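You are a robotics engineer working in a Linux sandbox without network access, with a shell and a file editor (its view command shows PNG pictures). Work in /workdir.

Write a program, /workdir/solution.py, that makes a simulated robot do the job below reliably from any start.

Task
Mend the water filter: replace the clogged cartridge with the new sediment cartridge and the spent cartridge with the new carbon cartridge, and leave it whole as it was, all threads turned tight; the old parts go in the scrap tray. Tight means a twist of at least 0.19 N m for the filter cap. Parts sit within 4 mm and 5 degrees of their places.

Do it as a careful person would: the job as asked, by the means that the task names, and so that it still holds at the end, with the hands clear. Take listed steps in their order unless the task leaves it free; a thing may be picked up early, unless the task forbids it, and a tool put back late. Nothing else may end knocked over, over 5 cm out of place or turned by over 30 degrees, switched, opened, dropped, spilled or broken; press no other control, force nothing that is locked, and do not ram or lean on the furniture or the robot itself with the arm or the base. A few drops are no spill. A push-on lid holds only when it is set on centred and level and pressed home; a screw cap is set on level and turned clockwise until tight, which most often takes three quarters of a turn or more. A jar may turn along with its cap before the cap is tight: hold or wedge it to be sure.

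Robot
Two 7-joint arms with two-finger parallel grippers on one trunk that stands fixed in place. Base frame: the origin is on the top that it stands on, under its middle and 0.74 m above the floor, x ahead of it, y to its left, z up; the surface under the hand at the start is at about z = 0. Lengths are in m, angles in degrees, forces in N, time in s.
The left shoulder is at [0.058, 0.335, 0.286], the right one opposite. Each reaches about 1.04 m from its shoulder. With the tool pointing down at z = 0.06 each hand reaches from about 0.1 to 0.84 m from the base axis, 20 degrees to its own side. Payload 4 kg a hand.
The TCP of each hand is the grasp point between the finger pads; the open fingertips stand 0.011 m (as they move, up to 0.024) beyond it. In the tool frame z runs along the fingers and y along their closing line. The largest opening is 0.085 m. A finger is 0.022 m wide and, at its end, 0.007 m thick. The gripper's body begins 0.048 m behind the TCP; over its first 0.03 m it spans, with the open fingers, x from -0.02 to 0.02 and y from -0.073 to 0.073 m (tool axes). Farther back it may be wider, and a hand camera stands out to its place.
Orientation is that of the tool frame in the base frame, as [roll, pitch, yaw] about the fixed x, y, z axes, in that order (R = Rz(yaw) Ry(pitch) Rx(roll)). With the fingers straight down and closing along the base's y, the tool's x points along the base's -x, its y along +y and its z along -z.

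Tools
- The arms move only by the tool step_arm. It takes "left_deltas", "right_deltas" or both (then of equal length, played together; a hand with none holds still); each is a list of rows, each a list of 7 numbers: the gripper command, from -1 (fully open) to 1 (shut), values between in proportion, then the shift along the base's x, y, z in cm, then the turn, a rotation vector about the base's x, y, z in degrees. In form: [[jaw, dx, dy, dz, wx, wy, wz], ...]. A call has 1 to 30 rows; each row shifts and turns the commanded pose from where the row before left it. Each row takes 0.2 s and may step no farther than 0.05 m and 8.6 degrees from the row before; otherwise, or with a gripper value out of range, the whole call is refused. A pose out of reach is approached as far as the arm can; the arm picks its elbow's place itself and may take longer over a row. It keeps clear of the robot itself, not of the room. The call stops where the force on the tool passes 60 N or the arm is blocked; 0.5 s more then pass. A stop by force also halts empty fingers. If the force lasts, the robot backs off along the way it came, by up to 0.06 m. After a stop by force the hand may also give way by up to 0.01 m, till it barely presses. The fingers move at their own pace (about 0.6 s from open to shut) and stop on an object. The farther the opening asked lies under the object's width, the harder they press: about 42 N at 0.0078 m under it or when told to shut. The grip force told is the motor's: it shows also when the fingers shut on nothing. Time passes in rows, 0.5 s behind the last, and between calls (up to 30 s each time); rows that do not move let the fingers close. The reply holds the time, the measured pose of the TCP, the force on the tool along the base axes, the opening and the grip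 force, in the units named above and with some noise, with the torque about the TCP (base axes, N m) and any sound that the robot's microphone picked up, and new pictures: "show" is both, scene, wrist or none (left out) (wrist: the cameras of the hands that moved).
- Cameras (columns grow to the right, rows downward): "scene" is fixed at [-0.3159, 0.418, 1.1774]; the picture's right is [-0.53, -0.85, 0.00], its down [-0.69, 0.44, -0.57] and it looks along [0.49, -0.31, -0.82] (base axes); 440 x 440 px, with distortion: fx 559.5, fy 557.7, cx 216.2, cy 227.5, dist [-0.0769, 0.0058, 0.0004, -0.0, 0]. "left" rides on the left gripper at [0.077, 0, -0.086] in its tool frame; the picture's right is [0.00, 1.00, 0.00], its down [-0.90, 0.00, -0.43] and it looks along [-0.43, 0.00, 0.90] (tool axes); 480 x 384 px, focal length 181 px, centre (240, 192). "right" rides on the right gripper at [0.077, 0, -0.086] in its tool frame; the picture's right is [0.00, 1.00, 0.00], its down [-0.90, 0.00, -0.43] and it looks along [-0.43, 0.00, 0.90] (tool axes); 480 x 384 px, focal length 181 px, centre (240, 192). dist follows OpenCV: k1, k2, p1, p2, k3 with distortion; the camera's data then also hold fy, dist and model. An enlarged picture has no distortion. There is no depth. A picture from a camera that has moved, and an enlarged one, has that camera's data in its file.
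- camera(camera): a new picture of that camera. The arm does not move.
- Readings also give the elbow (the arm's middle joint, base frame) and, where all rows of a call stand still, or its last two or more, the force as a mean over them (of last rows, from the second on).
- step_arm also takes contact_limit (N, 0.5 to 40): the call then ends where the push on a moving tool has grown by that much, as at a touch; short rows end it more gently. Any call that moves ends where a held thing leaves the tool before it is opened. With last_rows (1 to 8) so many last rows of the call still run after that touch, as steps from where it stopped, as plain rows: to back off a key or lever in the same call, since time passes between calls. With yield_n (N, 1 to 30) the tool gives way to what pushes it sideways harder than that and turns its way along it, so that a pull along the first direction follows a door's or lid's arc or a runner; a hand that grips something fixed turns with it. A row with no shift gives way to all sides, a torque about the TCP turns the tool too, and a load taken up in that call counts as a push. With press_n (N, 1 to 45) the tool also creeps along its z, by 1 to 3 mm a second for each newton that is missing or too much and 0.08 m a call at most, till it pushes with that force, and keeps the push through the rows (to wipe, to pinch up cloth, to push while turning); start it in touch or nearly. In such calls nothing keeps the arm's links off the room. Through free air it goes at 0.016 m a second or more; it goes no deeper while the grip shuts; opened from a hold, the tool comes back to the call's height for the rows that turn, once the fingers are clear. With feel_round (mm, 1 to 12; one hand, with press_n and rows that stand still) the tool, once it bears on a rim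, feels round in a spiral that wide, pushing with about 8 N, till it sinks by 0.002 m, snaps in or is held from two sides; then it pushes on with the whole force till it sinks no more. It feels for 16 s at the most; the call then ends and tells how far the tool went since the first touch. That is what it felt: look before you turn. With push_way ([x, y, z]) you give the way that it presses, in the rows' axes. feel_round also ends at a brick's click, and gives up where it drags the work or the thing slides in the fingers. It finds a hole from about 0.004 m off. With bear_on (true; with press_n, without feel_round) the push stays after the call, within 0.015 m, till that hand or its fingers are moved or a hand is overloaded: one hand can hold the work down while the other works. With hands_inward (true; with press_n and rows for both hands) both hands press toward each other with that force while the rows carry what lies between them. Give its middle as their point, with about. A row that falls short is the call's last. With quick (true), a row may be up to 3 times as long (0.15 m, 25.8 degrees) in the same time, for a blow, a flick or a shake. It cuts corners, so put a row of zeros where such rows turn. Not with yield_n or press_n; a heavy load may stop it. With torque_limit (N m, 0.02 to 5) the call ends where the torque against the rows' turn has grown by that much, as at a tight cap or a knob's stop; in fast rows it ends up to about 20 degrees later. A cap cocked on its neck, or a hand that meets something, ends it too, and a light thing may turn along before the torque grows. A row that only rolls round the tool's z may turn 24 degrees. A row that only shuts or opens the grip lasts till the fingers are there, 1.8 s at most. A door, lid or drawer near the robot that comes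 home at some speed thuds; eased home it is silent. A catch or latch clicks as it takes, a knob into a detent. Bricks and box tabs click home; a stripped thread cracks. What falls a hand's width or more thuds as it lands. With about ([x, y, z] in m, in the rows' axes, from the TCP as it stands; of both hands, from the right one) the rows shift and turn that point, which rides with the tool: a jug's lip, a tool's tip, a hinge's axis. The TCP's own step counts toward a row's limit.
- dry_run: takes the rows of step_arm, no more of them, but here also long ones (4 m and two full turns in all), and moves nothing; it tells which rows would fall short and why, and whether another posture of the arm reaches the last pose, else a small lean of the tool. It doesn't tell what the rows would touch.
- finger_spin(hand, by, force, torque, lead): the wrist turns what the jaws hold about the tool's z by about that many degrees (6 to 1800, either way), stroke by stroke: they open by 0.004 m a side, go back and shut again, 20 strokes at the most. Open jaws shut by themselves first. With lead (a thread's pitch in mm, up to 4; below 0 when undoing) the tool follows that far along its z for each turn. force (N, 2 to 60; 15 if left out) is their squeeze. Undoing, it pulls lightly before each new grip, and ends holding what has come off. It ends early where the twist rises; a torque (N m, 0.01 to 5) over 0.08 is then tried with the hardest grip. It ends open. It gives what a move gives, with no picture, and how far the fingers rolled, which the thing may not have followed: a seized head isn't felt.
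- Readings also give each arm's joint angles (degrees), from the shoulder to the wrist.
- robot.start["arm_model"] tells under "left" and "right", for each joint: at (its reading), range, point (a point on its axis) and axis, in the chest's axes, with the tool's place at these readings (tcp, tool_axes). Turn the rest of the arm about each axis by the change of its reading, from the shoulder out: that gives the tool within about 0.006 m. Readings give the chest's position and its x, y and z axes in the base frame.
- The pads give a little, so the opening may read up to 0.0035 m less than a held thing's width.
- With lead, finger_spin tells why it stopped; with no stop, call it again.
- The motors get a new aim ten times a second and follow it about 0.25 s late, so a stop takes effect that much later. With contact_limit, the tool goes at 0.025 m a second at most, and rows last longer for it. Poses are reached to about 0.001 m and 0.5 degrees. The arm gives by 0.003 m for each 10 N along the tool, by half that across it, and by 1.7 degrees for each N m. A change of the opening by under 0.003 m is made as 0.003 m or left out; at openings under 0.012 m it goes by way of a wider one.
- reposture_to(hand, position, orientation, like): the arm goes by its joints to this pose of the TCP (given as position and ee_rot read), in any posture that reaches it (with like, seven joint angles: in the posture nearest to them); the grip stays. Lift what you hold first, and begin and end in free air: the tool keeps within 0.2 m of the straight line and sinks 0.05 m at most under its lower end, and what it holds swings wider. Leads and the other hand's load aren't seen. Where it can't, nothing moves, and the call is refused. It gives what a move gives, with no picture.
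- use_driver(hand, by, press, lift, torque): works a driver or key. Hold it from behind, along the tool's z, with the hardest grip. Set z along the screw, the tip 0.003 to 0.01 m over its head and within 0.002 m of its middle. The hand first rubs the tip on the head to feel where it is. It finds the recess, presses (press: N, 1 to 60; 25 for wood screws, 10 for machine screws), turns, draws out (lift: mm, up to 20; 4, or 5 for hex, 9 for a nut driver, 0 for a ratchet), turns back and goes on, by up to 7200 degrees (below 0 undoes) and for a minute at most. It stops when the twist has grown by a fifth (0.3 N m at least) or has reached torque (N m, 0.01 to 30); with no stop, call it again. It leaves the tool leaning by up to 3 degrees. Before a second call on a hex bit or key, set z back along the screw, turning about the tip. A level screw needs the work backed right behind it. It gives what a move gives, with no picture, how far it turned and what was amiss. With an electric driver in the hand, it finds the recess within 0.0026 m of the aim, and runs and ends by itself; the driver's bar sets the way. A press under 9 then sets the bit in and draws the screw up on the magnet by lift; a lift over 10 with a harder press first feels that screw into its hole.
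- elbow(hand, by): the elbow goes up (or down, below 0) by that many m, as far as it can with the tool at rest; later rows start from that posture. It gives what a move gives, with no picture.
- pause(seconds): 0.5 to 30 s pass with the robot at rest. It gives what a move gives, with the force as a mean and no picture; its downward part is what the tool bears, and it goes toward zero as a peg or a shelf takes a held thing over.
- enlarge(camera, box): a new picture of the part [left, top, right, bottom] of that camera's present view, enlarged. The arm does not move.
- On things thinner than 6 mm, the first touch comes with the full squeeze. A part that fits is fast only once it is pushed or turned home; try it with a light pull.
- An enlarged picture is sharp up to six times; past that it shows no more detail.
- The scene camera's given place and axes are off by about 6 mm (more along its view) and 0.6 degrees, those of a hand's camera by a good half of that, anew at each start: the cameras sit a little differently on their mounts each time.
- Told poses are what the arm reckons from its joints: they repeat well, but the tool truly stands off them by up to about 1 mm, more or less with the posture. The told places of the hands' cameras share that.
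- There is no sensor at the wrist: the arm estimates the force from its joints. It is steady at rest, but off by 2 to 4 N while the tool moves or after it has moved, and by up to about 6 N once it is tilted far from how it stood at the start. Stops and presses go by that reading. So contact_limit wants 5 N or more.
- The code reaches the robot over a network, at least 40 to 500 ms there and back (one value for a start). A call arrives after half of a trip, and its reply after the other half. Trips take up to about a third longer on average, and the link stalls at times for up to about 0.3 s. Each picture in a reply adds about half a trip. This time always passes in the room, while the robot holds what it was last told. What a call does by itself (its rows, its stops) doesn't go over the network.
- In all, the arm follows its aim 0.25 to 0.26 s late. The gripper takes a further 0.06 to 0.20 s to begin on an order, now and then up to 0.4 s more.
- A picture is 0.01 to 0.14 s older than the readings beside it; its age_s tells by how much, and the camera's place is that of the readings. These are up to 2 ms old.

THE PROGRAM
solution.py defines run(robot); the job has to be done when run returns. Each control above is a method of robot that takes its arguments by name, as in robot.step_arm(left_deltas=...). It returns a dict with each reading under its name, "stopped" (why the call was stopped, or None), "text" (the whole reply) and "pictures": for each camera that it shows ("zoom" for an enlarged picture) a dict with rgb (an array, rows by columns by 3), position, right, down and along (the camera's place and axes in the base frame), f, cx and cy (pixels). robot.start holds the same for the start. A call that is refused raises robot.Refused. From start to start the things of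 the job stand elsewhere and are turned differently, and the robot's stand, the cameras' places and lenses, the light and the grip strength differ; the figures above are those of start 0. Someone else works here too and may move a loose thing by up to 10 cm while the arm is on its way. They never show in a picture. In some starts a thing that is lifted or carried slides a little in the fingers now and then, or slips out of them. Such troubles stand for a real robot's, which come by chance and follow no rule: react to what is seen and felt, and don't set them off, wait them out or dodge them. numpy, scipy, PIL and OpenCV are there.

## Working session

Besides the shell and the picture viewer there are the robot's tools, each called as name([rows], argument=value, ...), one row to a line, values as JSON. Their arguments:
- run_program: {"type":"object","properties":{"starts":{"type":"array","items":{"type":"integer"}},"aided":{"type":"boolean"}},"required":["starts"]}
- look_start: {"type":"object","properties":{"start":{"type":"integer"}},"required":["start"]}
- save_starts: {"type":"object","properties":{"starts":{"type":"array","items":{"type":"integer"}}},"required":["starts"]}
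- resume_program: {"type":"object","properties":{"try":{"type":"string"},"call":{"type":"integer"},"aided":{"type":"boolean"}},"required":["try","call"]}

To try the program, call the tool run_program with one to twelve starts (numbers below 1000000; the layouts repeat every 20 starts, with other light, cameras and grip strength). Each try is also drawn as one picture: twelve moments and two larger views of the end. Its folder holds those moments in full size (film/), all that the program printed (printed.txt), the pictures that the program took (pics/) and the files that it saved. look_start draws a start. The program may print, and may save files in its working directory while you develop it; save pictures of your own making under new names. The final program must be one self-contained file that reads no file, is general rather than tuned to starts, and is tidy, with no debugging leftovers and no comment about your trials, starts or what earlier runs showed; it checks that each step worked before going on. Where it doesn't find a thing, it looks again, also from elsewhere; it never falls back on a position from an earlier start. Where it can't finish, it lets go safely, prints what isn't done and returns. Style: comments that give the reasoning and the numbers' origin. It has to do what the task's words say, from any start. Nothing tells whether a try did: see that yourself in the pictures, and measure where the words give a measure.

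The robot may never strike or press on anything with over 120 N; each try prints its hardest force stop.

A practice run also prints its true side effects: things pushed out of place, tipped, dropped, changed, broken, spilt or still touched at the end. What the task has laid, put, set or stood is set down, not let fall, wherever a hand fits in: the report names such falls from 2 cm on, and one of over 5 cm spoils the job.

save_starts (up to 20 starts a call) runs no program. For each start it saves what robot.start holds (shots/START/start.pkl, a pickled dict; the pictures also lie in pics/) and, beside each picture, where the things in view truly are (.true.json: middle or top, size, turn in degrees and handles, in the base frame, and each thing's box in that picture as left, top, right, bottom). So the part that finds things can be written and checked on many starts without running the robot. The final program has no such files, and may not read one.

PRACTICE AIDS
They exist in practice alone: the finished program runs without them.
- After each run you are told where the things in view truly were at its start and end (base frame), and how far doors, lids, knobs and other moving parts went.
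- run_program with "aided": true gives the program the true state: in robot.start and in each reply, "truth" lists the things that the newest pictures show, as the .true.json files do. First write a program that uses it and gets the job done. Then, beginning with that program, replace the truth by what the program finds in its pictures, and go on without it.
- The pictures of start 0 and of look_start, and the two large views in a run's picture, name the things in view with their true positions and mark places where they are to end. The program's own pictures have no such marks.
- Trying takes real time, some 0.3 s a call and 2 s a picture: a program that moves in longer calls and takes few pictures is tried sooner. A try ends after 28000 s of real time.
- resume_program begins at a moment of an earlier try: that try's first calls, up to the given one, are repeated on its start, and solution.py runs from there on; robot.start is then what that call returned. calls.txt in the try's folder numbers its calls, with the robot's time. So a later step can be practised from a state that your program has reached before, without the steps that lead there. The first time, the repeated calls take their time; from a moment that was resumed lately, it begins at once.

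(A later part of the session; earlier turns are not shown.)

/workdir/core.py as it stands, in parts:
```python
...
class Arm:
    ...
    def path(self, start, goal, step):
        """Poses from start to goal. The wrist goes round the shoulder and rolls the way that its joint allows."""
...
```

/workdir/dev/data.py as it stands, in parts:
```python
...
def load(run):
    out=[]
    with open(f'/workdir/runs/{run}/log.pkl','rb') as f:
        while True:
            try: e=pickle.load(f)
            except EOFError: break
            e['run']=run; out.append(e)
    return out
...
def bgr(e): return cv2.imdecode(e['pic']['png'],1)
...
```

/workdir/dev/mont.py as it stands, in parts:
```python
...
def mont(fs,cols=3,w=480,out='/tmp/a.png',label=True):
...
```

```bash
cd /workdir && grep -v "fit " runs/016_start0/trace.txt | head -112 | grep -E "step_arm|reposture|park|=====|calib" | sed -E 's/ F \[[^]]*\] Tz [-0-9.]+ op [0-9.]+//' | cut -c1-130 | head -75
```

```text
   0.0 #0 ===== find the things
   0.0 #0 park right
   7.3 #1      step_arm r [0.2998, -0.6495, 0.3817] [-180.0, -0.2, -52.6] [-39, 12, 18, 80, -4, 89, 4]  
   8.2 #2      step_arm r [0.2998, -0.6495, 0.3816] [179.9, -0.2, -52.4] [-39, 12, 18, 80, -3, 89, 5]  
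   9.2 #3      step_arm r [0.2995, -0.6502, 0.3794] [-179.9, 0.2, -52.9] [-40, 12, 18, 80, -4, 89, 4]  
  10.7 #4      reposture_to r [0.2997, -0.6501, 0.38] [180.0, 0.1, -52.4] [-52, 12, 2, 80, 0, 89, 1]  
  16.1 #5      step_arm l [0.2795, 0.1497, 0.3804] [-179.8, 0.1, -0.1] [-3, -4, -38, 96, -2, 87, -35]  
  16.1 #6 ===== calibrate the right camera
  16.1 #6 calibrate right
  16.1 #6 park left
  21.3 #7      step_arm l [0.3004, 0.6497, 0.3802] [179.9, -0.1, 52.7] [-53, 12, 0, 80, 0, 88, 1]  
  22.9 #8      reposture_to l [0.3004, 0.6498, 0.3801] [179.9, -0.1, 52.7] [-53, 12, 0, 80, 0, 88, 1]  
  29.1 #9      step_arm r [0.2477, -0.0543, 0.3291] [-179.7, 0.1, 155.6] [4, 9, -60, 97, 8, 78, 91]  
  29.1 #11 park left
  34.2 #12      step_arm r [0.2583, -0.0547, 0.2396] [-179.9, -0.3, 34.3] [23, 12, -36, 110, 8, 61, -28]  
  35.4 #13      step_arm r [0.2579, -0.0546, 0.2091] [-179.9, -0.2, 34.4] [24, 14, -36, 113, 10, 56, -31]  
  35.4 #15 park left
  37.9 #16      step_arm r [0.2578, -0.0545, 0.2399] [-179.9, -0.3, 34.4] [23, 11, -36, 110, 8, 61, -28]  
  41.9 #17      step_arm r [0.2575, -0.0626, 0.2386] [180.0, 0.1, -86.4] [38, 9, -18, 111, 3, 61, -143]  
  43.1 #18      step_arm r [0.2577, -0.0626, 0.209] [180.0, 0.1, -86.3] [38, 11, -18, 114, 4, 55, -144]  
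  43.1 #20   -> calibrate right [-3.8132 -1.3656  9.7757  0.1845 -0.1096  0.0101]
  43.1 #20 ===== calibrate the left camera
  43.1 #20 calibrate left
  43.1 #20 park right
  45.9 #21      step_arm r [0.2579, -0.062, 0.2392] [180.0, 0.1, -86.3] [38, 9, -18, 111, 3, 61, -143]  
  50.2 #22      step_arm r [0.3003, -0.6504, 0.3783] [-179.9, 0.1, -52.6] [-41, 12, 16, 80, -3, 88, 4]  
  51.3 #23      step_arm r [0.3005, -0.6499, 0.3804] [-179.9, 0.1, -52.6] [-41, 12, 16, 80, -3, 89, 4]  
  52.7 #24      reposture_to r [0.3003, -0.65, 0.38] [-179.9, 0.1, -52.6] [-52, 12, 2, 80, -1, 89, 1]  
  57.0 #25      step_arm l [0.2588, 0.0587, 0.3307] [-179.9, -0.2, 46.1] [21, 6, -36, 97, 4, 78, -104]  
  57.0 #27 park right
  62.5 #28      step_arm l [0.2498, 0.0566, 0.2414] [-179.9, 0.3, -75.4] [9, 15, -56, 110, 14, 63, 4]  
  63.5 #29      step_arm l [0.2504, 0.0565, 0.2399] [-179.9, -0.1, -75.6] [9, 15, -56, 110, 14, 62, 5]  
  64.7 #30      step_arm l [0.2505, 0.0561, 0.2095] [180.0, -0.1, -75.6] [12, 18, -54, 113, 17, 57, 2]  
  64.7 #32 park right
  67.2 #33      step_arm l [0.25, 0.0562, 0.2395] [-179.9, -0.1, -75.6] [8, 15, -57, 110, 14, 62, 4]  
  71.0 #34      step_arm l [0.2563, 0.0596, 0.2396] [-179.9, -0.2, 165.5] [-4, 36, -90, 109, 37, 74, 98]  
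  72.2 #35      step_arm l [0.2561, 0.0601, 0.2097] [-179.9, -0.3, 165.6] [-2, 38, -86, 113, 40, 70, 95]  
  72.2 #37   -> calibrate left [ 1.199  -0.8052 -3.7771  0.0761 -0.0337 -0.029 ]
  72.2 #37 ===== measure the sediment cartridge
  72.2 #37 park right
  74.5 #38      step_arm l [0.256, 0.0605, 0.2399] [-179.9, -0.2, 165.6] [-5, 36, -90, 109, 38, 75, 97]  
  79.8 #39      step_arm l [0.2481, 0.2616, 0.2391] [-180.0, 0.0, -21.3] [-96, 16, -126, 128, 15, 63, -18]  
  79.8 #41 ===== measure the carbon cartridge
  79.8 #41 park right
  82.9 #42      step_arm l [0.3424, 0.2275, 0.24] [-179.9, -0.2, -21.0] [-103, -10, -111, 115, -11, 62, 18]  
  82.9 #44 ===== take off the first cap
  82.9 #44 park right
  90.3 #45      step_arm l [0.2553, 0.0589, 0.24] [179.8, -0.3, 164.2] [-102, -10, -148, 110, -6, 62, 153]  
  91.3 #46      step_arm l [0.2546, 0.0589, 0.2114] [179.8, -0.4, 164.3] [-102, -12, -147, 113, -8, 57, 155]  
  93.0 #49      step_arm l [0.2546, 0.0589, 0.2116] [179.9, -0.3, 164.3] [-102, -12, -147, 113, -8, 57, 155]  
  96.0 #50      step_arm l [0.2552, 0.0585, 0.1516] [179.8, -0.4, 164.3] [-106, -19, -150, 119, -13, 46, 160]  
  98.8 #53      step_arm l [0.2549, 0.0577, 0.1518] [180.0, -0.3, 164.3] [-106, -18, -150, 119, -13, 46, 160]  
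 104.1 #54      step_arm l [0.2543, 0.0583, 0.1543] [179.9, 0.0, 86.4] [-73, -45, -91, 119, -49, 70, -83]  
 105.1 #55      step_arm l [0.2547, 0.0591, 0.1543] [180.0, 0.0, 86.0] [-73, -45, -91, 119, -49, 69, -82]  
 110.0 #56      step_arm l [0.2555, 0.0587, 0.1538] [180.0, 0.0, 163.9] [-115, -17, -162, 120, -8, 44, 154]  
 111.7 #57      step_arm l [0.2555, 0.0585, 0.154] [-179.9, 0.0, 164.0] [-115, -17, -162, 120, -8, 44, 154]  
 116.8 #58      step_arm l [0.2542, 0.0572, 0.1563] [-179.8, -0.1, 86.2] [-73, -45, -91, 118, -49, 70, -83]  
 117.8 #59      step_arm l [0.2553, 0.0582, 0.1565] [-179.8, -0.1, 86.2] [-74, -45, -91, 118, -49, 70, -82]  
 122.7 #60      step_arm l [0.2552, 0.059, 0.1573] [-179.7, 0.0, 163.8] [-115, -16, -162, 120, -8, 45, 154]  
 124.4 #61      step_arm l [0.2546, 0.0585, 0.1565] [-179.8, -0.3, 164.3] [-115, -16, -162, 120, -8, 45, 154]  
 129.7 #62      step_arm l [0.2541, 0.0583, 0.1589] [-179.7, -0.2, 86.2] [-73, -46, -90, 118, -49, 71, -82]  
 130.8 #63      step_arm l [0.2548, 0.059, 0.1588] [179.9, 0.0, 86.2] [-73, -46, -90, 118, -49, 71, -82]  
 135.6 #64      step_arm l [0.2553, 0.0588, 0.1587] [-180.0, -0.1, 164.0] [-114, -16, -160, 119, -8, 46, 154]  
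 137.3 #65      step_arm l [0.2552, 0.0584, 0.1589] [-179.9, -0.1, 164.1] [-114, -16, -160, 119, -8, 46, 154]  
 142.4 #66      step_arm l [0.2546, 0.0577, 0.1612] [-179.8, 0.1, 86.2] [-73, -45, -90, 118, -48, 71, -83]  
 143.4 #67      step_arm l [0.255, 0.0589, 0.1656] [-179.9, -0.1, 86.1] [-73, -44, -90, 117, -48, 71, -83]  
 145.2 #68      step_arm l [0.2549, 0.0589, 0.2103] [-179.9, -0.1, 86.0] [-70, -42, -84, 113, -43, 77, -87]  
 145.2 #68 park right
 146.4 #69      step_arm l [0.2548, 0.0587, 0.2404] [-179.9, -0.1, 86.0] [-68, -40, -81, 109, -40, 81, -89]  
 149.6 #70      step_arm l [0.3451, 0.3222, 0.2397] [179.8, -0.1, -2.8] [-115, -8, -105, 117, -9, 61, 17]  
 152.8 #73      step_arm l [0.3803, 0.3204, 0.2394] [179.8, -0.1, -2.7] [-124, -16, -109, 112, -17, 64, 25]  
 155.0 #74      step_arm l [0.3794, 0.3205, 0.0589] [179.8, -0.1, -2.7] [-148, -35, -133, 128, -47, 36, 54]  
 158.1 #75      step_arm l [0.379, 0.3205, 0.0287] [179.9, -0.1, -2.7] [-152, -39, -138, 130, -54, 31, 60] stopped in row 13 (left
 159.2 #76      step_arm l [0.3791, 0.3205, 0.0286] [179.9, -0.1, -2.7] [-152, -39, -138, 130, -54, 31, 60]  
 161.6 #77      step_arm l [0.3803, 0.3205, 0.2399] [179.9, -0.1, -2.7] [-123, -16, -108, 112, -17, 64, 25]  
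```

```bash
cd /workdir && f(){ grep -v "fit " runs/016_start$1/trace.txt | grep -E "step_arm|reposture|park|=====|TROUBLE|set_down|examine" | sed -E 's/ F \[[^]]*\] Tz [-0-9.]+ op [0-9.]+//' | cut -c1-130; }; f 7 | awk '$1>128 && $1<200' | grep -v "park right"; echo; f 4 | awk '$1>232 && $1<262' | grep -v "park right"
```

```text
 128.3 #65      step_arm l [0.3546, 0.1084, 0.2402] [-179.7, 0.1, 103.4] [93, 48, 104, 107, -47, 89, -84]  
 133.3 #66      step_arm l [0.1836, 0.092, 0.239] [-179.8, 0.0, -63.0] [158, 11, 109, 122, -12, 62, 20]  
 133.3 #66 park left
 139.8 #67      step_arm l [0.2998, 0.6491, 0.3799] [-179.9, 0.0, 52.1] [91, -14, 137, 81, 10, 89, -6]  
 139.8 #67 set_down left  
 141.9 #68      step_arm l [0.2779, 0.6109, 0.2394] [-179.8, -0.3, 51.5] [91, -13, 139, 109, 10, 61, -6]  
 145.0 #71      step_arm l [0.3005, 0.6391, 0.2391] [-179.9, -1.5, 51.2] [93, -17, 139, 104, 13, 62, -9]  
 147.3 #72      step_arm l [0.2999, 0.6385, 0.0581] [-179.9, -1.5, 51.2] [105, -35, 153, 118, 31, 31, -26]  
 148.3 #73      step_arm l [0.2995, 0.6408, 0.0591] [-179.9, -1.5, 51.7] [105, -35, 153, 118, 31, 32, -26]  
 151.6 #74      step_arm l [0.3002, 0.6401, 0.0291] [-179.9, -1.5, 51.7] [107, -39, 156, 119, 34, 27, -29] stopped in row 13 (left
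 152.8 #75      step_arm l [0.3002, 0.6402, 0.0291] [-179.9, -1.5, 51.7] [107, -39, 156, 119, 34, 27, -29]  
 155.3 #76      step_arm l [0.2999, 0.6407, 0.2409] [-179.9, -1.5, 51.7] [91, -17, 138, 104, 14, 62, -10]  
 156.5 #77      step_arm l [0.2999, 0.6407, 0.2407] [-179.9, -1.5, 51.7] [92, -18, 138, 104, 14, 62, -10]  
 156.5 #77 examine first cap
 157.6 #78      step_arm l [0.3003, 0.6412, 0.2398] [179.9, -0.1, 51.6] [92, -19, 138, 103, 14, 64, -11]  
 157.6 #80   -> examine first cap   [300.4, 641.4, 23.0] [0. 0. 1.] err [0.4, 1.4, 0.0] tilt 0
 157.6 #80 ===== take off the second cap
 166.8 #81      step_arm l [0.3872, 0.0284, 0.2406] [-179.8, 0.3, -175.1] [175, -50, 91, 94, 50, 87, 87]  
 167.6 #82      step_arm l [0.3874, 0.0287, 0.2404] [-179.8, 0.2, -175.5] [175, -50, 91, 94, 50, 87, 88]  
 168.4 #83      step_arm l [0.3875, 0.0279, 0.2412] [-179.8, 0.2, -175.5] [176, -50, 91, 94, 50, 87, 88]  
 168.4 #83 !!!!! TROUBLE the left arm did not reach its goal
 169.3 #84      step_arm l [0.3875, 0.0279, 0.2413] [-179.8, 0.2, -175.5] [176, -50, 91, 94, 50, 87, 88]  
 169.3 #84 park left
 176.1 #85      step_arm l [0.2993, 0.6499, 0.3802] [-180.0, 0.1, 52.2] [85, -16, 127, 81, 12, 89, -9]  
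 183.0 #86      reposture_to l [0.3001, 0.6503, 0.38] [-179.9, 0.0, 52.3] [-51, 12, 2, 80, 0, 88, 1]  
 187.5 #87      step_arm r [0.3551, -0.0076, 0.2396] [-179.8, -0.2, -93.3] [37, 22, -15, 93, 6, 66, -147]  
 188.5 #88      step_arm r [0.356, -0.0078, 0.2113] [179.9, 0.1, -93.3] [35, 24, -17, 96, 8, 61, -148]  
 190.4 #91      step_arm r [0.356, -0.0078, 0.2113] [179.9, 0.1, -93.3] [35, 24, -17, 96, 8, 61, -148]  
 191.5 #92      step_arm r [0.3562, -0.0087, 0.2115] [179.9, 0.1, -93.3] [35, 24, -17, 96, 8, 61, -148]  
 194.5 #93      step_arm r [0.3556, -0.0086, 0.1512] [179.8, 0.1, -93.3] [36, 28, -16, 101, 9, 51, -149]  
 196.6 #96      step_arm r [0.356, -0.0096, 0.1518] [179.9, 0.1, -93.3] [36, 28, -16, 102, 9, 51, -149]  
 198.3 #97      step_arm r [0.3556, -0.0095, 0.1521] [179.8, 0.1, -93.3] [36, 28, -16, 102, 9, 51, -149]  

 232.9 #102      step_arm l [0.4053, 0.2296, 0.2399] [-179.7, -0.1, -16.8] [-122, -18, -122, 106, -17, 65, 23]  
 236.4 #105      step_arm l [0.4393, 0.2194, 0.2401] [-179.8, -0.1, -16.7] [-126, -24, -123, 100, -21, 68, 25]  
 238.7 #106      step_arm l [0.4387, 0.2194, 0.0586] [180.0, -0.2, -16.7] [-138, -40, -138, 115, -41, 41, 42]  
 242.1 #107      step_arm l [0.4402, 0.2197, 0.0289] [179.9, -0.2, -16.7] [-140, -43, -141, 116, -45, 37, 46] stopped in row 13 (l
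 243.2 #108      step_arm l [0.4396, 0.2204, 0.0289] [179.9, -0.2, -16.7] [-140, -43, -141, 116, -45, 37, 46]  
 245.8 #109      step_arm l [0.439, 0.2195, 0.2402] [180.0, -0.2, -16.7] [-126, -24, -123, 100, -21, 68, 26]  
 247.1 #110      step_arm l [0.439, 0.2195, 0.2399] [180.0, -0.2, -16.7] [-126, -24, -123, 100, -21, 68, 26]  
 247.1 #110 examine second cap
 248.3 #111      step_arm l [0.439, 0.2195, 0.2399] [180.0, -0.2, -16.7] [-126, -24, -123, 100, -21, 68, 26]  
 248.3 #113   -> examine second cap   [440.6, 220.0, 23.0] [0. 0. 1.] err [0.6, -1.0, 0.0] tilt 0
 248.3 #113 ===== tell the old cartridges apart
 248.3 #113 park left
 255.2 #114      step_arm l [0.3437, 0.6084, 0.3628] [-179.7, -0.1, 43.6] [-175, -35, -86, 82, -35, 99, 40]  
 256.1 #115      step_arm l [0.3431, 0.6103, 0.3644] [-179.8, -0.6, 44.1] [-175, -35, -86, 82, -35, 98, 40]  
 256.1 #115 !!!!! TROUBLE the left arm did not reach its goal
 257.1 #116      step_arm l [0.3431, 0.6104, 0.3644] [-179.8, -0.6, 44.1] [-175, -35, -86, 82, -35, 98, 40]  
 257.1 #116 park left
 258.1 #117      step_arm l [0.3424, 0.6118, 0.366] [-179.8, -0.6, 44.0] [-176, -34, -86, 82, -35, 99, 40]  
 259.0 #118      step_arm l [0.3399, 0.613, 0.3666] [-179.4, -1.1, 44.6] [-175, -31, -90, 82, -32, 96, 36]  
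 259.0 #118 !!!!! TROUBLE the left arm did not reach its goal
 260.0 #119      step_arm l [0.34, 0.6129, 0.3667] [-179.4, -1.1, 44.5] [-175, -31, -90, 82, -32, 96, 36]  
 260.0 #119 park left
 261.0 #120      step_arm l [0.3393, 0.6138, 0.3679] [-179.4, -1.1, 44.5] [-175, -30, -92, 82, -31, 95, 35]  
 261.9 #121      step_arm l [0.338, 0.6154, 0.3685] [-179.4, -1.2, 45.0] [-176, -32, -89, 82, -32, 96, 37]  
 261.9 #121 !!!!! TROUBLE the left arm did not reach its goal
```

```bash
cd /workdir && for s in 1 2 3 5 7 8; do echo "== $s"; grep -A1 "sight_mouth" runs/016_start$s/trace.txt | grep "fit" | awk '{printf "%s ", $7}'; echo; done; grep -B6 -A3 "housing is not" runs/016_start1/trace.txt | cut -c1-170 | head -40
```

```text
== 1
[355.5, [354.9, [354.1, [354.4, [351.2, [354.4, [354.0, [354.0, 
== 2
[306.9, [306.6, [306.2, [306.1, [306.5, [305.3, [314.9, [302.4, [306.5, [306.2, [305.7, [305.6, [305.4, [307.1, [299.0, [305.5, 
== 3
[304.7, [304.7, [304.4, [304.2, [304.3, 
== 5
[255.0, [255.3, [254.9, [254.8, [252.8, [255.0, 
== 7
[354.8, [355.1, [354.1, [354.6, [354.4, 
== 8
[355.6, [354.5, [355.0, [354.5, 
 418.3 #254 check_grip left 
 418.3 #254   -> fit      q 0.97 [331.1, 34.5, 233.4] [-0.0012  0.0013  1.    ]
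 418.3 #254   -> fit      q 0.97 [331.0, 34.5, 233.4] [-0.0044 -0.006   1.    ]
 418.3 #254   -> check_grip left  [-0.1, -0.0, 5.8] [-0.0052  0.     -1.    ] err [0.0, -0.5, 0.4] tilt 0
 418.3 #254 sight_mouth left  
 418.3 #254   -> fit     q 0.40 [354.1, 8.4, -0.0] [0. 0. 1.]
 418.3 #254 !!!!! TROUBLE the housing is not where it was
 418.3 #254 back_off 
 418.3 #254 set_down left  
 418.3 #254 carry left 
--
 456.4 #284 check_grip left 
 456.4 #284   -> fit      q 0.96 [324.8, 32.4, 232.9] [-0.0062 -0.0008  1.    ]
 456.4 #284   -> fit      q 0.96 [324.8, 32.3, 232.9] [-0.0049 -0.0041  1.    ]
 456.4 #284   -> check_grip left  [-0.4, -0.0, 5.9] [ 0. -0. -1.] err [0.3, -0.1, 0.5] tilt 0
 456.4 #284 sight_mouth left  
 456.4 #284   -> fit     q 0.38 [354.4, 8.0, 0.0] [0. 0. 1.]
 456.4 #284 !!!!! TROUBLE the housing is not where it was
 456.4 #284 back_off 
 456.4 #284 set_down left  
 456.4 #284 carry left 
--
 499.7 #314 check_grip left 
 499.7 #314   -> fit      q 0.96 [346.8, 43.5, 233.3] [-0.0039  0.0002  1.    ]
 499.7 #314   -> fit      q 0.97 [346.8, 43.5, 233.2] [-0.0087 -0.0054  0.9999]
 499.7 #314   -> check_grip left  [0.4, -0.0, 5.7] [-0. -0. -1.] err [1.0, -1.4, 0.2] tilt 0
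 499.7 #314 sight_mouth left  
 499.7 #314   -> fit     q 0.34 [351.2, 16.4, -0.0] [0. 0. 1.]
 499.7 #314 !!!!! TROUBLE the housing is not where it was
 499.7 #314 back_off 
 499.7 #314 set_down left  
 499.7 #314 carry left 
--
 649.9 #395 check_grip left 
 649.9 #395   -> fit      q 0.98 [334.4, -78.5, 232.4] [-0.001   0.0015  1.    ]
 649.9 #395   -> fit      q 0.98 [334.3, -78.5, 232.3] [-0.0037 -0.006   1.    ]
 649.9 #395   -> check_grip left  [0.1, 0.0, 5.8] [ 0.0017 -0.     -1.    ] err [0.2, -0.2, 0.0] tilt 0
 649.9 #395 sight_mouth left  
 649.9 #395   -> fit     q 0.44 [354.0, -107.3, -0.0] [0. 0. 1.]
 649.9 #395 !!!!! TROUBLE the housing is not where it was
```

```bash
cd /workdir && cat dev/data.py dev/mont.py; for s in 1 2 3 5 7 8; do echo "== $s"; grep -A1 -E "[0-9] sight_mouth" runs/016_start$s/trace.txt | grep "fit" | awk '{printf "%s:%s(%s%s) ", $2,$6,$7,$8}'; echo; done
```

```text
import pickle,cv2,numpy as np,glob
def load(run):
    out=[]
    with open(f'/workdir/runs/{run}/log.pkl','rb') as f:
        while True:
            try: e=pickle.load(f)
            except EOFError: break
            e['run']=run; out.append(e)
    return out
def pic(e):
    p=dict(e['pic']); p['rgb']=cv2.imdecode(p.pop('png'),1)[...,::-1].copy(); return p
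def bgr(e): return cv2.imdecode(e['pic']['png'],1)
def things(e,name): return [t for t in e['truth'] or [] if t['name']==name and 'centre' in t]
import sys,cv2,numpy as np,glob
def mont(fs,cols=3,w=480,out='/tmp/a.png',label=True):
    ims=[]
    for f in fs:
        im=cv2.imread(f) if isinstance(f,str) else f.copy()
        h=int(w*0.8); s=min(w/im.shape[1],h/im.shape[0]); im=cv2.resize(im,None,fx=s,fy=s,interpolation=cv2.INTER_AREA if s<1 else cv2.INTER_CUBIC)
        c=np.zeros((h,w,3),np.uint8); c[:im.shape[0],:im.shape[1]]=im[:h,:w]
        if label and isinstance(f,str): cv2.putText(c,'/'.join(x for x in f.split('/') if x not in('runs','pics'))[-34:],(2,12),0,0.42,(0,255,255),1)
        ims.append(c)
    while len(ims)%cols: ims.append(ims[0]*0)
    cv2.imwrite(out,np.vstack([np.hstack(ims[i:i+cols]) for i in range(0,len(ims),cols)]))
if __name__=='__main__':
    mont(sys.argv[3:],int(sys.argv[1]),int(sys.argv[2]))
== 1
#205:0.49([355.5,8.0,) #231:0.46([354.9,-107.3,) #254:0.40([354.1,8.4,) #284:0.38([354.4,8.0,) #314:0.34([351.2,16.4,) #342:0.48([354.4,8.4,) #395:0.44([354.0,-107.3,) #425:0.51([354.0,-106.9,) 
== 2
#195:0.35([306.9,108.3,) #224:0.47([306.6,108.9,) #248:0.44([306.2,-7.6,) #277:0.43([306.1,-7.6,) #306:0.37([306.5,-6.8,) #400:0.51([305.3,-8.6,) #426:0.32([314.9,107.0,) #455:0.40([302.4,115.2,) #483:0.40([306.5,108.2,) #513:0.57([306.2,108.0,) #566:0.41([305.7,-7.8,) #598:0.30([305.6,-7.6,) #628:0.42([305.4,-8.1,) #658:0.26([307.1,-3.6,) #688:0.42([299.0,-9.8,) #718:0.48([305.5,-8.1,) 
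== 3
#196:0.49([304.7,108.5,) #218:0.46([304.7,-7.5,) #242:0.49([304.4,108.5,) #296:0.43([304.2,-7.1,) #325:0.46([304.3,-7.1,) 
== 5
#198:0.50([255.0,57.3,) #221:0.52([255.3,-58.6,) #246:0.40([254.9,57.7,) #278:0.45([254.8,58.2,) #333:0.37([252.8,-53.9,) #361:0.45([255.0,-58.4,) 
== 7
#197:0.50([354.8,107.7,) #222:0.47([355.1,-8.6,) #247:0.50([354.1,107.9,) #302:0.45([354.6,-7.7,) #331:0.51([354.4,-7.8,) 
== 8
#193:0.48([355.6,57.9,) #219:0.50([354.5,-57.9,) #243:0.54([355.0,58.3,) #295:0.50([354.5,-57.4,) 
```

```bash
cd /workdir && cat > dev/m1.py <<'E'
import sys; sys.path[:0]=['/workdir','/workdir/dev']
from data import *; from mont import mont
ims=[]
for run,ns in (('016_start1',(205,254,314)),('016_start2',(195,426,658))):
    L=load(run)
    for e in L:
        if e['n'] in ns and e['zoom']: ims.append(bgr(e))
print(len(ims), ims[0].shape)
mont(ims,3,620)
E
python dev/m1.py
```

```text
6 (384, 480, 3)
```

View /tmp/a.png

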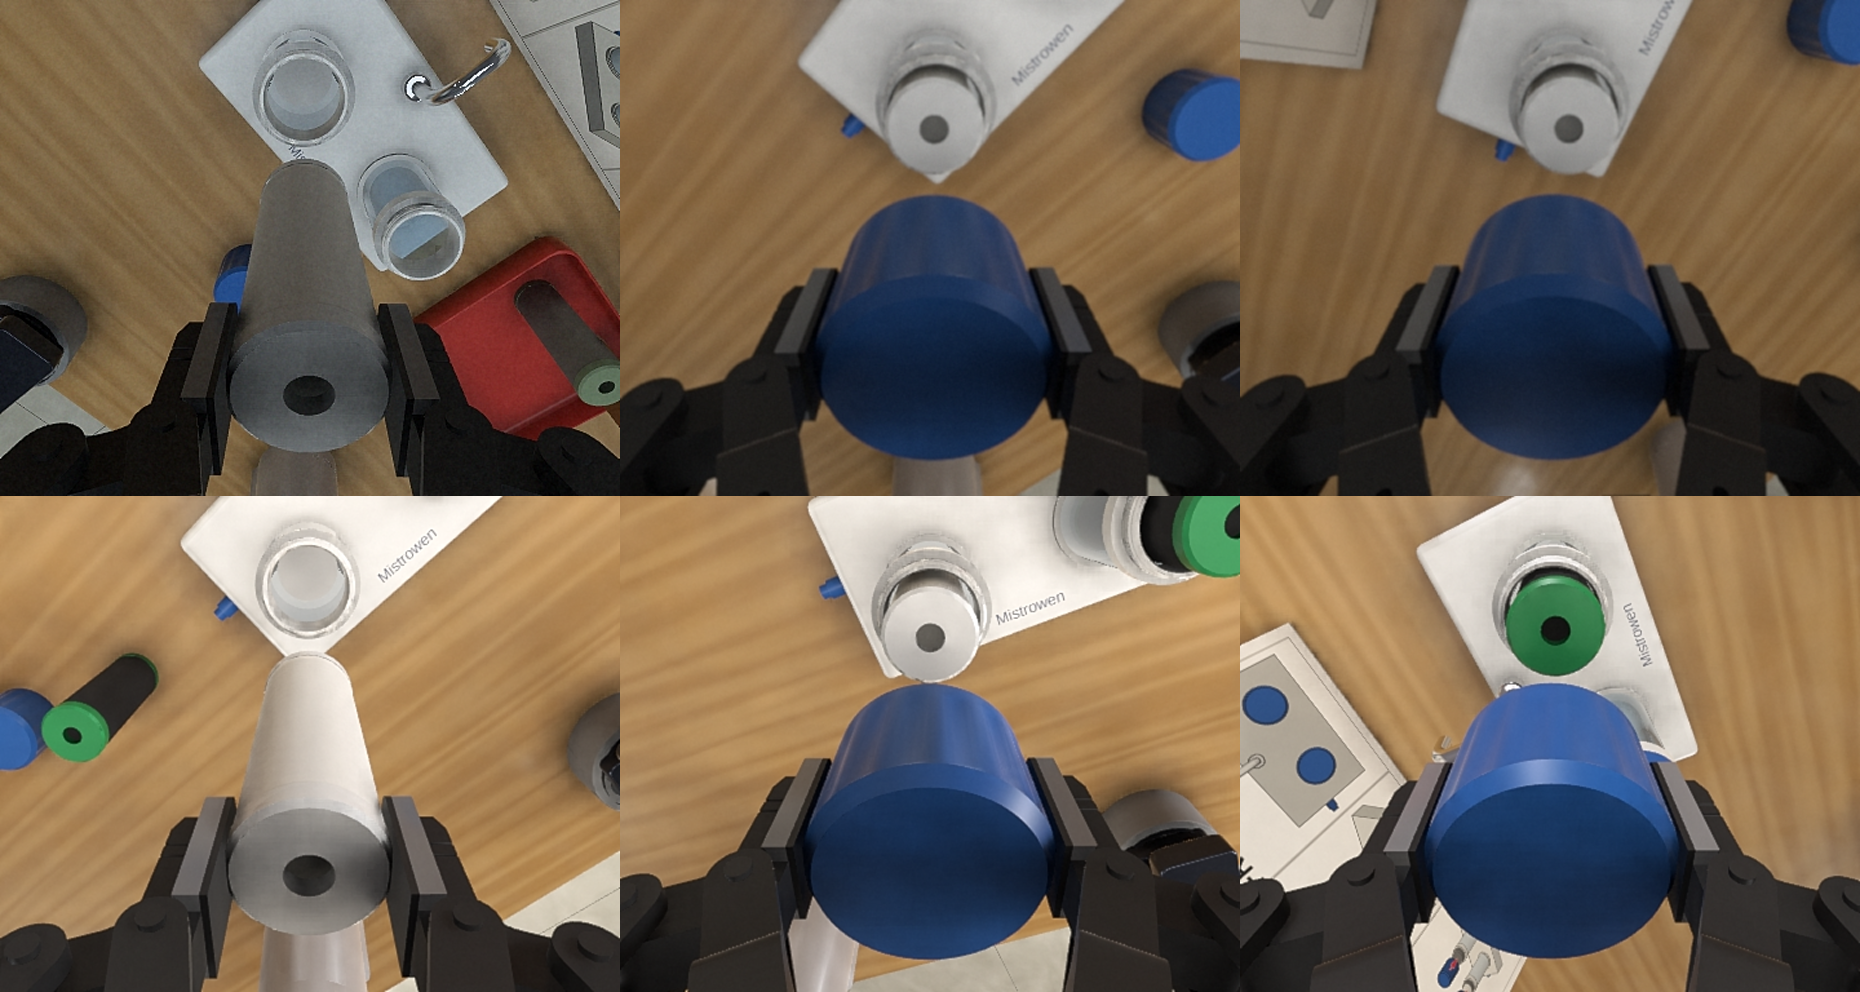

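```bash
cd /workdir && grep -n -A16 "def sight_mouth" dev/src_v1/*.py | cut -c1-190; grep -n -B1 -A8 "def mouth_outline" dev/src_v1/a_vision.py; for s in 0 1 2 3 4 5 6 7 8 9 10 11; do [ -f runs/014_start$s/trace.txt ] && { echo -n "$s: "; grep -A2 -E "[0-9] sight_mouth" runs/014_start$s/trace.txt | grep "fit" | awk '{printf "%s:%s ", $2,$6}'; echo; }; done; ls runs | tr '\n' ' '
```

```text
dev/src_v1/d_job.py:165:    def sight_mouth(self, arm, number, zoom):
dev/src_v1/d_job.py-166-        """Measures an open housing past the held part and the cartridge that may stand out of it."""
dev/src_v1/d_job.py-167-        foot = self.bench.housing(number)
dev/src_v1/d_job.py-168-        inside = [[*foot[:2], CARTRIDGE_RADIUS, NECK_TOP, SEATED_TOP]] if arm.held.is_cap else []
dev/src_v1/d_job.py-169-        zoom.cover(np.vstack([arm.held.columns(), *inside]), 0.0015)
dev/src_v1/d_job.py-170-        feet = foot + grid(span(0.01, 0.001), span(0.01, 0.001), [0])
dev/src_v1/d_job.py-171-        quality, foot, _ = zoom.fit(mouth_outline, feet, UP, (0.002, 0.002, 0.0002))
dev/src_v1/d_job.py-172-        if quality < 0.45:      # clear plastic has faint edges
dev/src_v1/d_job.py-173-            self.bench.filter.lost = True
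dev/src_v1/d_job.py-174-            raise Trouble('the housing is not where it was')
dev/src_v1/d_job.py-175-        self.bench.fix_housing(number, foot)
dev/src_v1/d_job.py-176-
dev/src_v1/d_job.py-177-    # Taking and putting
dev/src_v1/d_job.py-178-
dev/src_v1/d_job.py-179-    def hover(self, part, destinations=(), turned=0):
dev/src_v1/d_job.py-180-        """Brings a hand over the part, turned as it will take it, and measures the part. Returns the arm.
dev/src_v1/d_job.py-181-
337-
338:def mouth_outline(eye, foot, axis):
339-    """The edges at the top of an open housing."""
340-    return joined([ring(foot + NECK_TOP * axis, axis, BORE_RADIUS, 32),
341-                   ring(foot + NECK_TOP * axis, axis, NECK_RADIUS, 32),
342-                   silhouette(eye, foot + (COLLAR_TOP - COLLAR_HALF) * axis, axis, COLLAR_RADIUS, COLLAR_HALF, 17)])
343-
344-
345-class Fixture:
346-    """The filter, the tray or the leaflet: something that stands on the table at a pose (x, y, yaw).
4: #182:0.47 #207:0.63 #231:0.45 
7: #182:0.57 #205:0.55 #227:0.45 #254:0.53 #305:0.59 
8: #182:0.60 #204:0.62 #226:0.56 #279:0.64 
9: #180:0.63 #203:0.65 #226:0.51 #276:0.67 
10: #183:0.68 #206:0.65 
11: #178:0.58 #200:0.60 #221:0.62 #273:0.68 
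002_start16 003_start16 004_start16 005_start16 006_start16 007_start16 008_start0 009_start0 010_start1 010_start2 010_start3 010_start4 010_start5 010_start6 011_start1 012_start0 012_start12 013_start0 013_start12 013_start4 014_start10 014_start11 014_start13 014_start14 014_start15 014_start17 014_start18 014_start19 014_start4 014_start7 014_start8 014_start9 015_start0 015_start1 015_start10 015_start12 015_start14 015_start18 015_start19 015_start2 015_start3 015_start4 015_start5 015_start6 016_start0 016_start1 016_start2 016_start3 016_start4 016_start5 016_start6 016_start7 016_start8 016_start9 
```

```bash
cd /workdir && sed -n 64,70p runs/016_start7/calls.txt; cat > solution.py <<'E'
import numpy as np
def run(robot):
    s=robot.start
    print(s['left_position'], s['left_joint angles'], s['left_opening'])
    def rp(pos,yaw,like):
        try:
            r=robot.reposture_to(hand='left',position=[float(x) for x in pos],orientation=[180,0,float(yaw)],like=[float(x) for x in like])
            print('ok',np.round(pos,2),like,'->',r['time_s'],r['left_joint angles'],r['left_opening'],r['stopped']); return r
        except robot.Refused as e:
            print('REF',np.round(pos,2),like,str(e)[:300])
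    sh=np.array([0.058,0.335,0])
    def at(h,r,z): return sh+[r*np.cos(np.radians(h)),r*np.sin(np.radians(h)),z]
    for i in range(3):
        r=rp([0.3,0.65,0.38],52.5,[-52,12,0,78,0,90,0])
        if r: break
    else:
        r=rp(at(52,0.32,0.38),52,[-52,2,0,90,0,90,0])
    # wind it up again on purpose, and try from several places
    for h,rr,z,lag in ((52,.4,.38,150),(0,.33,.38,165),(0,.33,.38,-165),(-50,.4,.38,-165),(-20,.5,.38,150),(30,.25,.38,-140),(-50,.3,.38,120)):
        j2={.4:-13,.33:-3,.5:-28,.25:8,.3:2}[rr]
        print('--',h,rr,lag)
        if not rp(at(h,.32,.38),h,[-h,2,0,90,0,90,0]): continue
        if not rp(at(h,.32,.38),h,[np.clip(-h+lag,-170,170),-2,lag,90,0,90,0]): continue
        if not rp(at(h,rr,z),h,[np.clip(-h+lag,-170,170),j2,lag,90,0,90,0]): continue
        rp(at(h,.32,.38),h,[-h,2,0,90,0,90,0])
E
```

```text
64 127.1 s step_arm
65 128.3 s step_arm
66 133.3 s step_arm
67 139.8 s step_arm
68 141.9 s step_arm
69 142.1 s camera
70 142.6 s enlarge
```

resume_program(try="016_start7", call=67)

```text
start 7: the program ran to its end; ended at 142 s after 11 calls; force stops 0; side effects: filter cap a is still touched; picture: runs/017_start7/film.png
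truly, at the start (base frame, m): sediment cartridge middle [0.355, 0.278, 0.063], turned 58.0 degrees; carbon cartridge middle [0.282, 0.237, 0.063], turned -127.0 degrees; filter cap middle [0.355, 0.108, 0.146], turned -90.0 degrees; filter cap middle [0.355, -0.008, 0.146], turned -90.0 degrees; clogged cartridge middle [0.355, 0.108, 0.101], turned -90.0 degrees; spent cartridge middle [0.355, -0.008, 0.101], turned -90.0 degrees; scrap tray top [0.345, -0.24, 0.004], turned -90.0 degrees; water filter middle [0.383, 0.059, 0.068], turned -90.0 degrees; leaflet middle [0.619, 0.077, 0.133], turned -98.0 degrees; scrap tray middle [0.345, -0.24, 0.018], turned -90.0 degrees
truly, at the end (base frame, m): sediment cartridge middle [0.355, 0.278, 0.063], turned 58.0 degrees; carbon cartridge middle [0.282, 0.237, 0.063], turned -127.0 degrees; filter cap middle [0.3, 0.649, 0.374], turned -91.0 degrees; filter cap middle [0.355, -0.008, 0.146], turned -90.0 degrees; clogged cartridge middle [0.355, 0.107, 0.101], turned -90.0 degrees; spent cartridge middle [0.355, -0.008, 0.101], turned -90.0 degrees
[0.2997, 0.649, 0.3796] [91.2, -13.9, 136.9, 81.1, 9.5, 88.8, -5.7] 0.0572
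REF [0.3  0.65 0.38] [-52, 12, 0, 78, 0, 90, 0] it found no way there; nothing moved
REF [0.3  0.65 0.38] [-52, 12, 0, 78, 0, 90, 0] it found no way there; nothing moved
REF [0.3  0.65 0.38] [-52, 12, 0, 78, 0, 90, 0] it found no way there; nothing moved
REF [0.26 0.59 0.38] [-52, 2, 0, 90, 0, 90, 0] it found no way there; nothing moved
-- 52 0.4 150
REF [0.26 0.59 0.38] [-52, 2, 0, 90, 0, 90, 0] it found no way there; nothing moved
-- 0 0.33 165
REF [0.38 0.34 0.38] [0, 2, 0, 90, 0, 90, 0] it found no way there; nothing moved
-- 0 0.33 -165
REF [0.38 0.34 0.38] [0, 2, 0, 90, 0, 90, 0] it found no way there; nothing moved
-- -50 0.4 -165
REF [0.26 0.09 0.38] [50, 2, 0, 90, 0, 90, 0] it found no way there; nothing moved
-- -20 0.5 150
REF [0.36 0.23 0.38] [20, 2, 0, 90, 0, 90, 0] it found no way there; nothing moved
-- 30 0.25 -140
REF [0.34 0.5  0.38] [-30, 2, 0, 90, 0, 90, 0] it found no way there; nothing moved
-- -50 0.3 120
REF [0.26 0.09 0.38] [50, 2, 0, 90, 0, 90, 0] it found no way there; nothing moved
```

```bash
cd /workdir && cat > solution.py <<'E'
import numpy as np
def run(robot):
    s=robot.start
    J=list(s['left_joint angles'])
    def rp(pos,yaw,like):
        try:
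            kw=dict(like=[float(x) for x in like]) if like is not None else {}
            r=robot.reposture_to(hand='left',position=[float(x) for x in pos],orientation=[180,0,float(yaw)],**kw)
            print('ok',np.round(pos,2),like,'->',r['time_s'],r['left_joint angles'],r['left_opening'],r['stopped']); return r
        except robot.Refused as e:
            print('REF',np.round(pos,2),like,str(e)[:300])
    P=[0.3,0.65,0.38]
    rp(P,52.5,J)
    rp([0.3,0.62,0.40],52.5,J)
    rp([0.3,0.62,0.38],52.5,None)
    sh=np.array([0.058,0.335,0])
    def at(h,r,z): return sh+[r*np.cos(np.radians(h)),r*np.sin(np.radians(h)),z]
    for lag in (135,110,90,60,30,0):
        rp(at(52,.315,.395),52,[-52+lag,0,lag,90,0,90,0])
    rp(P,52.5,[-52,12,0,78,0,90,0])
E
```

```text
(no output)
```

resume_program(try="016_start7", call=67)

```text
start 7: the program ran to its end; ended at 159 s after 10 calls; force stops 0; side effects: filter cap a is still touched; picture: runs/018_start7/film.png
truly, at the start (base frame, m): sediment cartridge middle [0.355, 0.278, 0.063], turned 58.0 degrees; carbon cartridge middle [0.282, 0.237, 0.063], turned -127.0 degrees; filter cap middle [0.355, 0.108, 0.146], turned -90.0 degrees; filter cap middle [0.355, -0.008, 0.146], turned -90.0 degrees; clogged cartridge middle [0.355, 0.108, 0.101], turned -90.0 degrees; spent cartridge middle [0.355, -0.008, 0.101], turned -90.0 degrees; scrap tray top [0.345, -0.24, 0.004], turned -90.0 degrees; water filter middle [0.383, 0.059, 0.068], turned -90.0 degrees; leaflet middle [0.619, 0.077, 0.133], turned -98.0 degrees; scrap tray middle [0.345, -0.24, 0.018], turned -90.0 degrees
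truly, at the end (base frame, m): sediment cartridge middle [0.355, 0.278, 0.063], turned 58.0 degrees; carbon cartridge middle [0.282, 0.237, 0.063], turned -127.0 degrees; filter cap middle [0.3, 0.651, 0.375], turned -90.0 degrees; filter cap middle [0.355, -0.008, 0.146], turned -90.0 degrees; clogged cartridge middle [0.355, 0.107, 0.101], turned -90.0 degrees; spent cartridge middle [0.355, -0.008, 0.101], turned -90.0 degrees
ok [0.3  0.65 0.38] [91.2, -13.9, 136.9, 81.1, 9.5, 88.8, -5.7] -> 141.0 [88.5, -14.8, 132.6, 81.0, 10.9, 88.9, -7.6] 0.0572 None
ok [0.3  0.62 0.4 ] [91.2, -13.9, 136.9, 81.1, 9.5, 88.8, -5.7] -> 142.0 [86.9, -10.7, 130.9, 81.4, 8.2, 91.5, -7.8] 0.0572 None
ok [0.3  0.62 0.38] None -> 143.1 [81.7, -12.1, 123.5, 85.1, 10.1, 88.2, -10.4] 0.0572 None
ok [0.25 0.58 0.4 ] [83, 0, 135, 90, 0, 90, 0] -> 144.8 [72.3, 1.3, 130.6, 91.3, -1.3, 89.7, 6.4] 0.0572 None
ok [0.25 0.58 0.4 ] [58, 0, 110, 90, 0, 90, 0] -> 146.7 [50.9, 4.1, 112.0, 91.6, -3.7, 89.8, 9.2] 0.0572 None
ok [0.25 0.58 0.4 ] [38, 0, 90, 90, 0, 90, 0] -> 148.9 [38.2, -10.2, 79.7, 91.4, 10.2, 90.6, -10.7] 0.0572 None
ok [0.25 0.58 0.4 ] [8, 0, 60, 90, 0, 90, 0] -> 151.0 [11.8, -2.0, 63.5, 91.3, 2.0, 89.6, -0.4] 0.0572 None
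ok [0.25 0.58 0.4 ] [-22, 0, 30, 90, 0, 90, 0] -> 153.3 [-9.6, -0.8, 43.2, 91.0, 0.7, 89.7, 0.7] 0.0572 None
ok [0.25 0.58 0.4 ] [-52, 0, 0, 90, 0, 90, 0] -> 156.0 [-9.6, -0.8, 43.3, 91.0, 0.7, 89.6, 0.8] 0.0572 None
ok [0.3  0.65 0.38] [-52, 12, 0, 78, 0, 90, 0] -> 158.8 [-52.7, 11.8, 0.9, 79.6, -0.2, 88.6, 1.0] 0.0572 None
```

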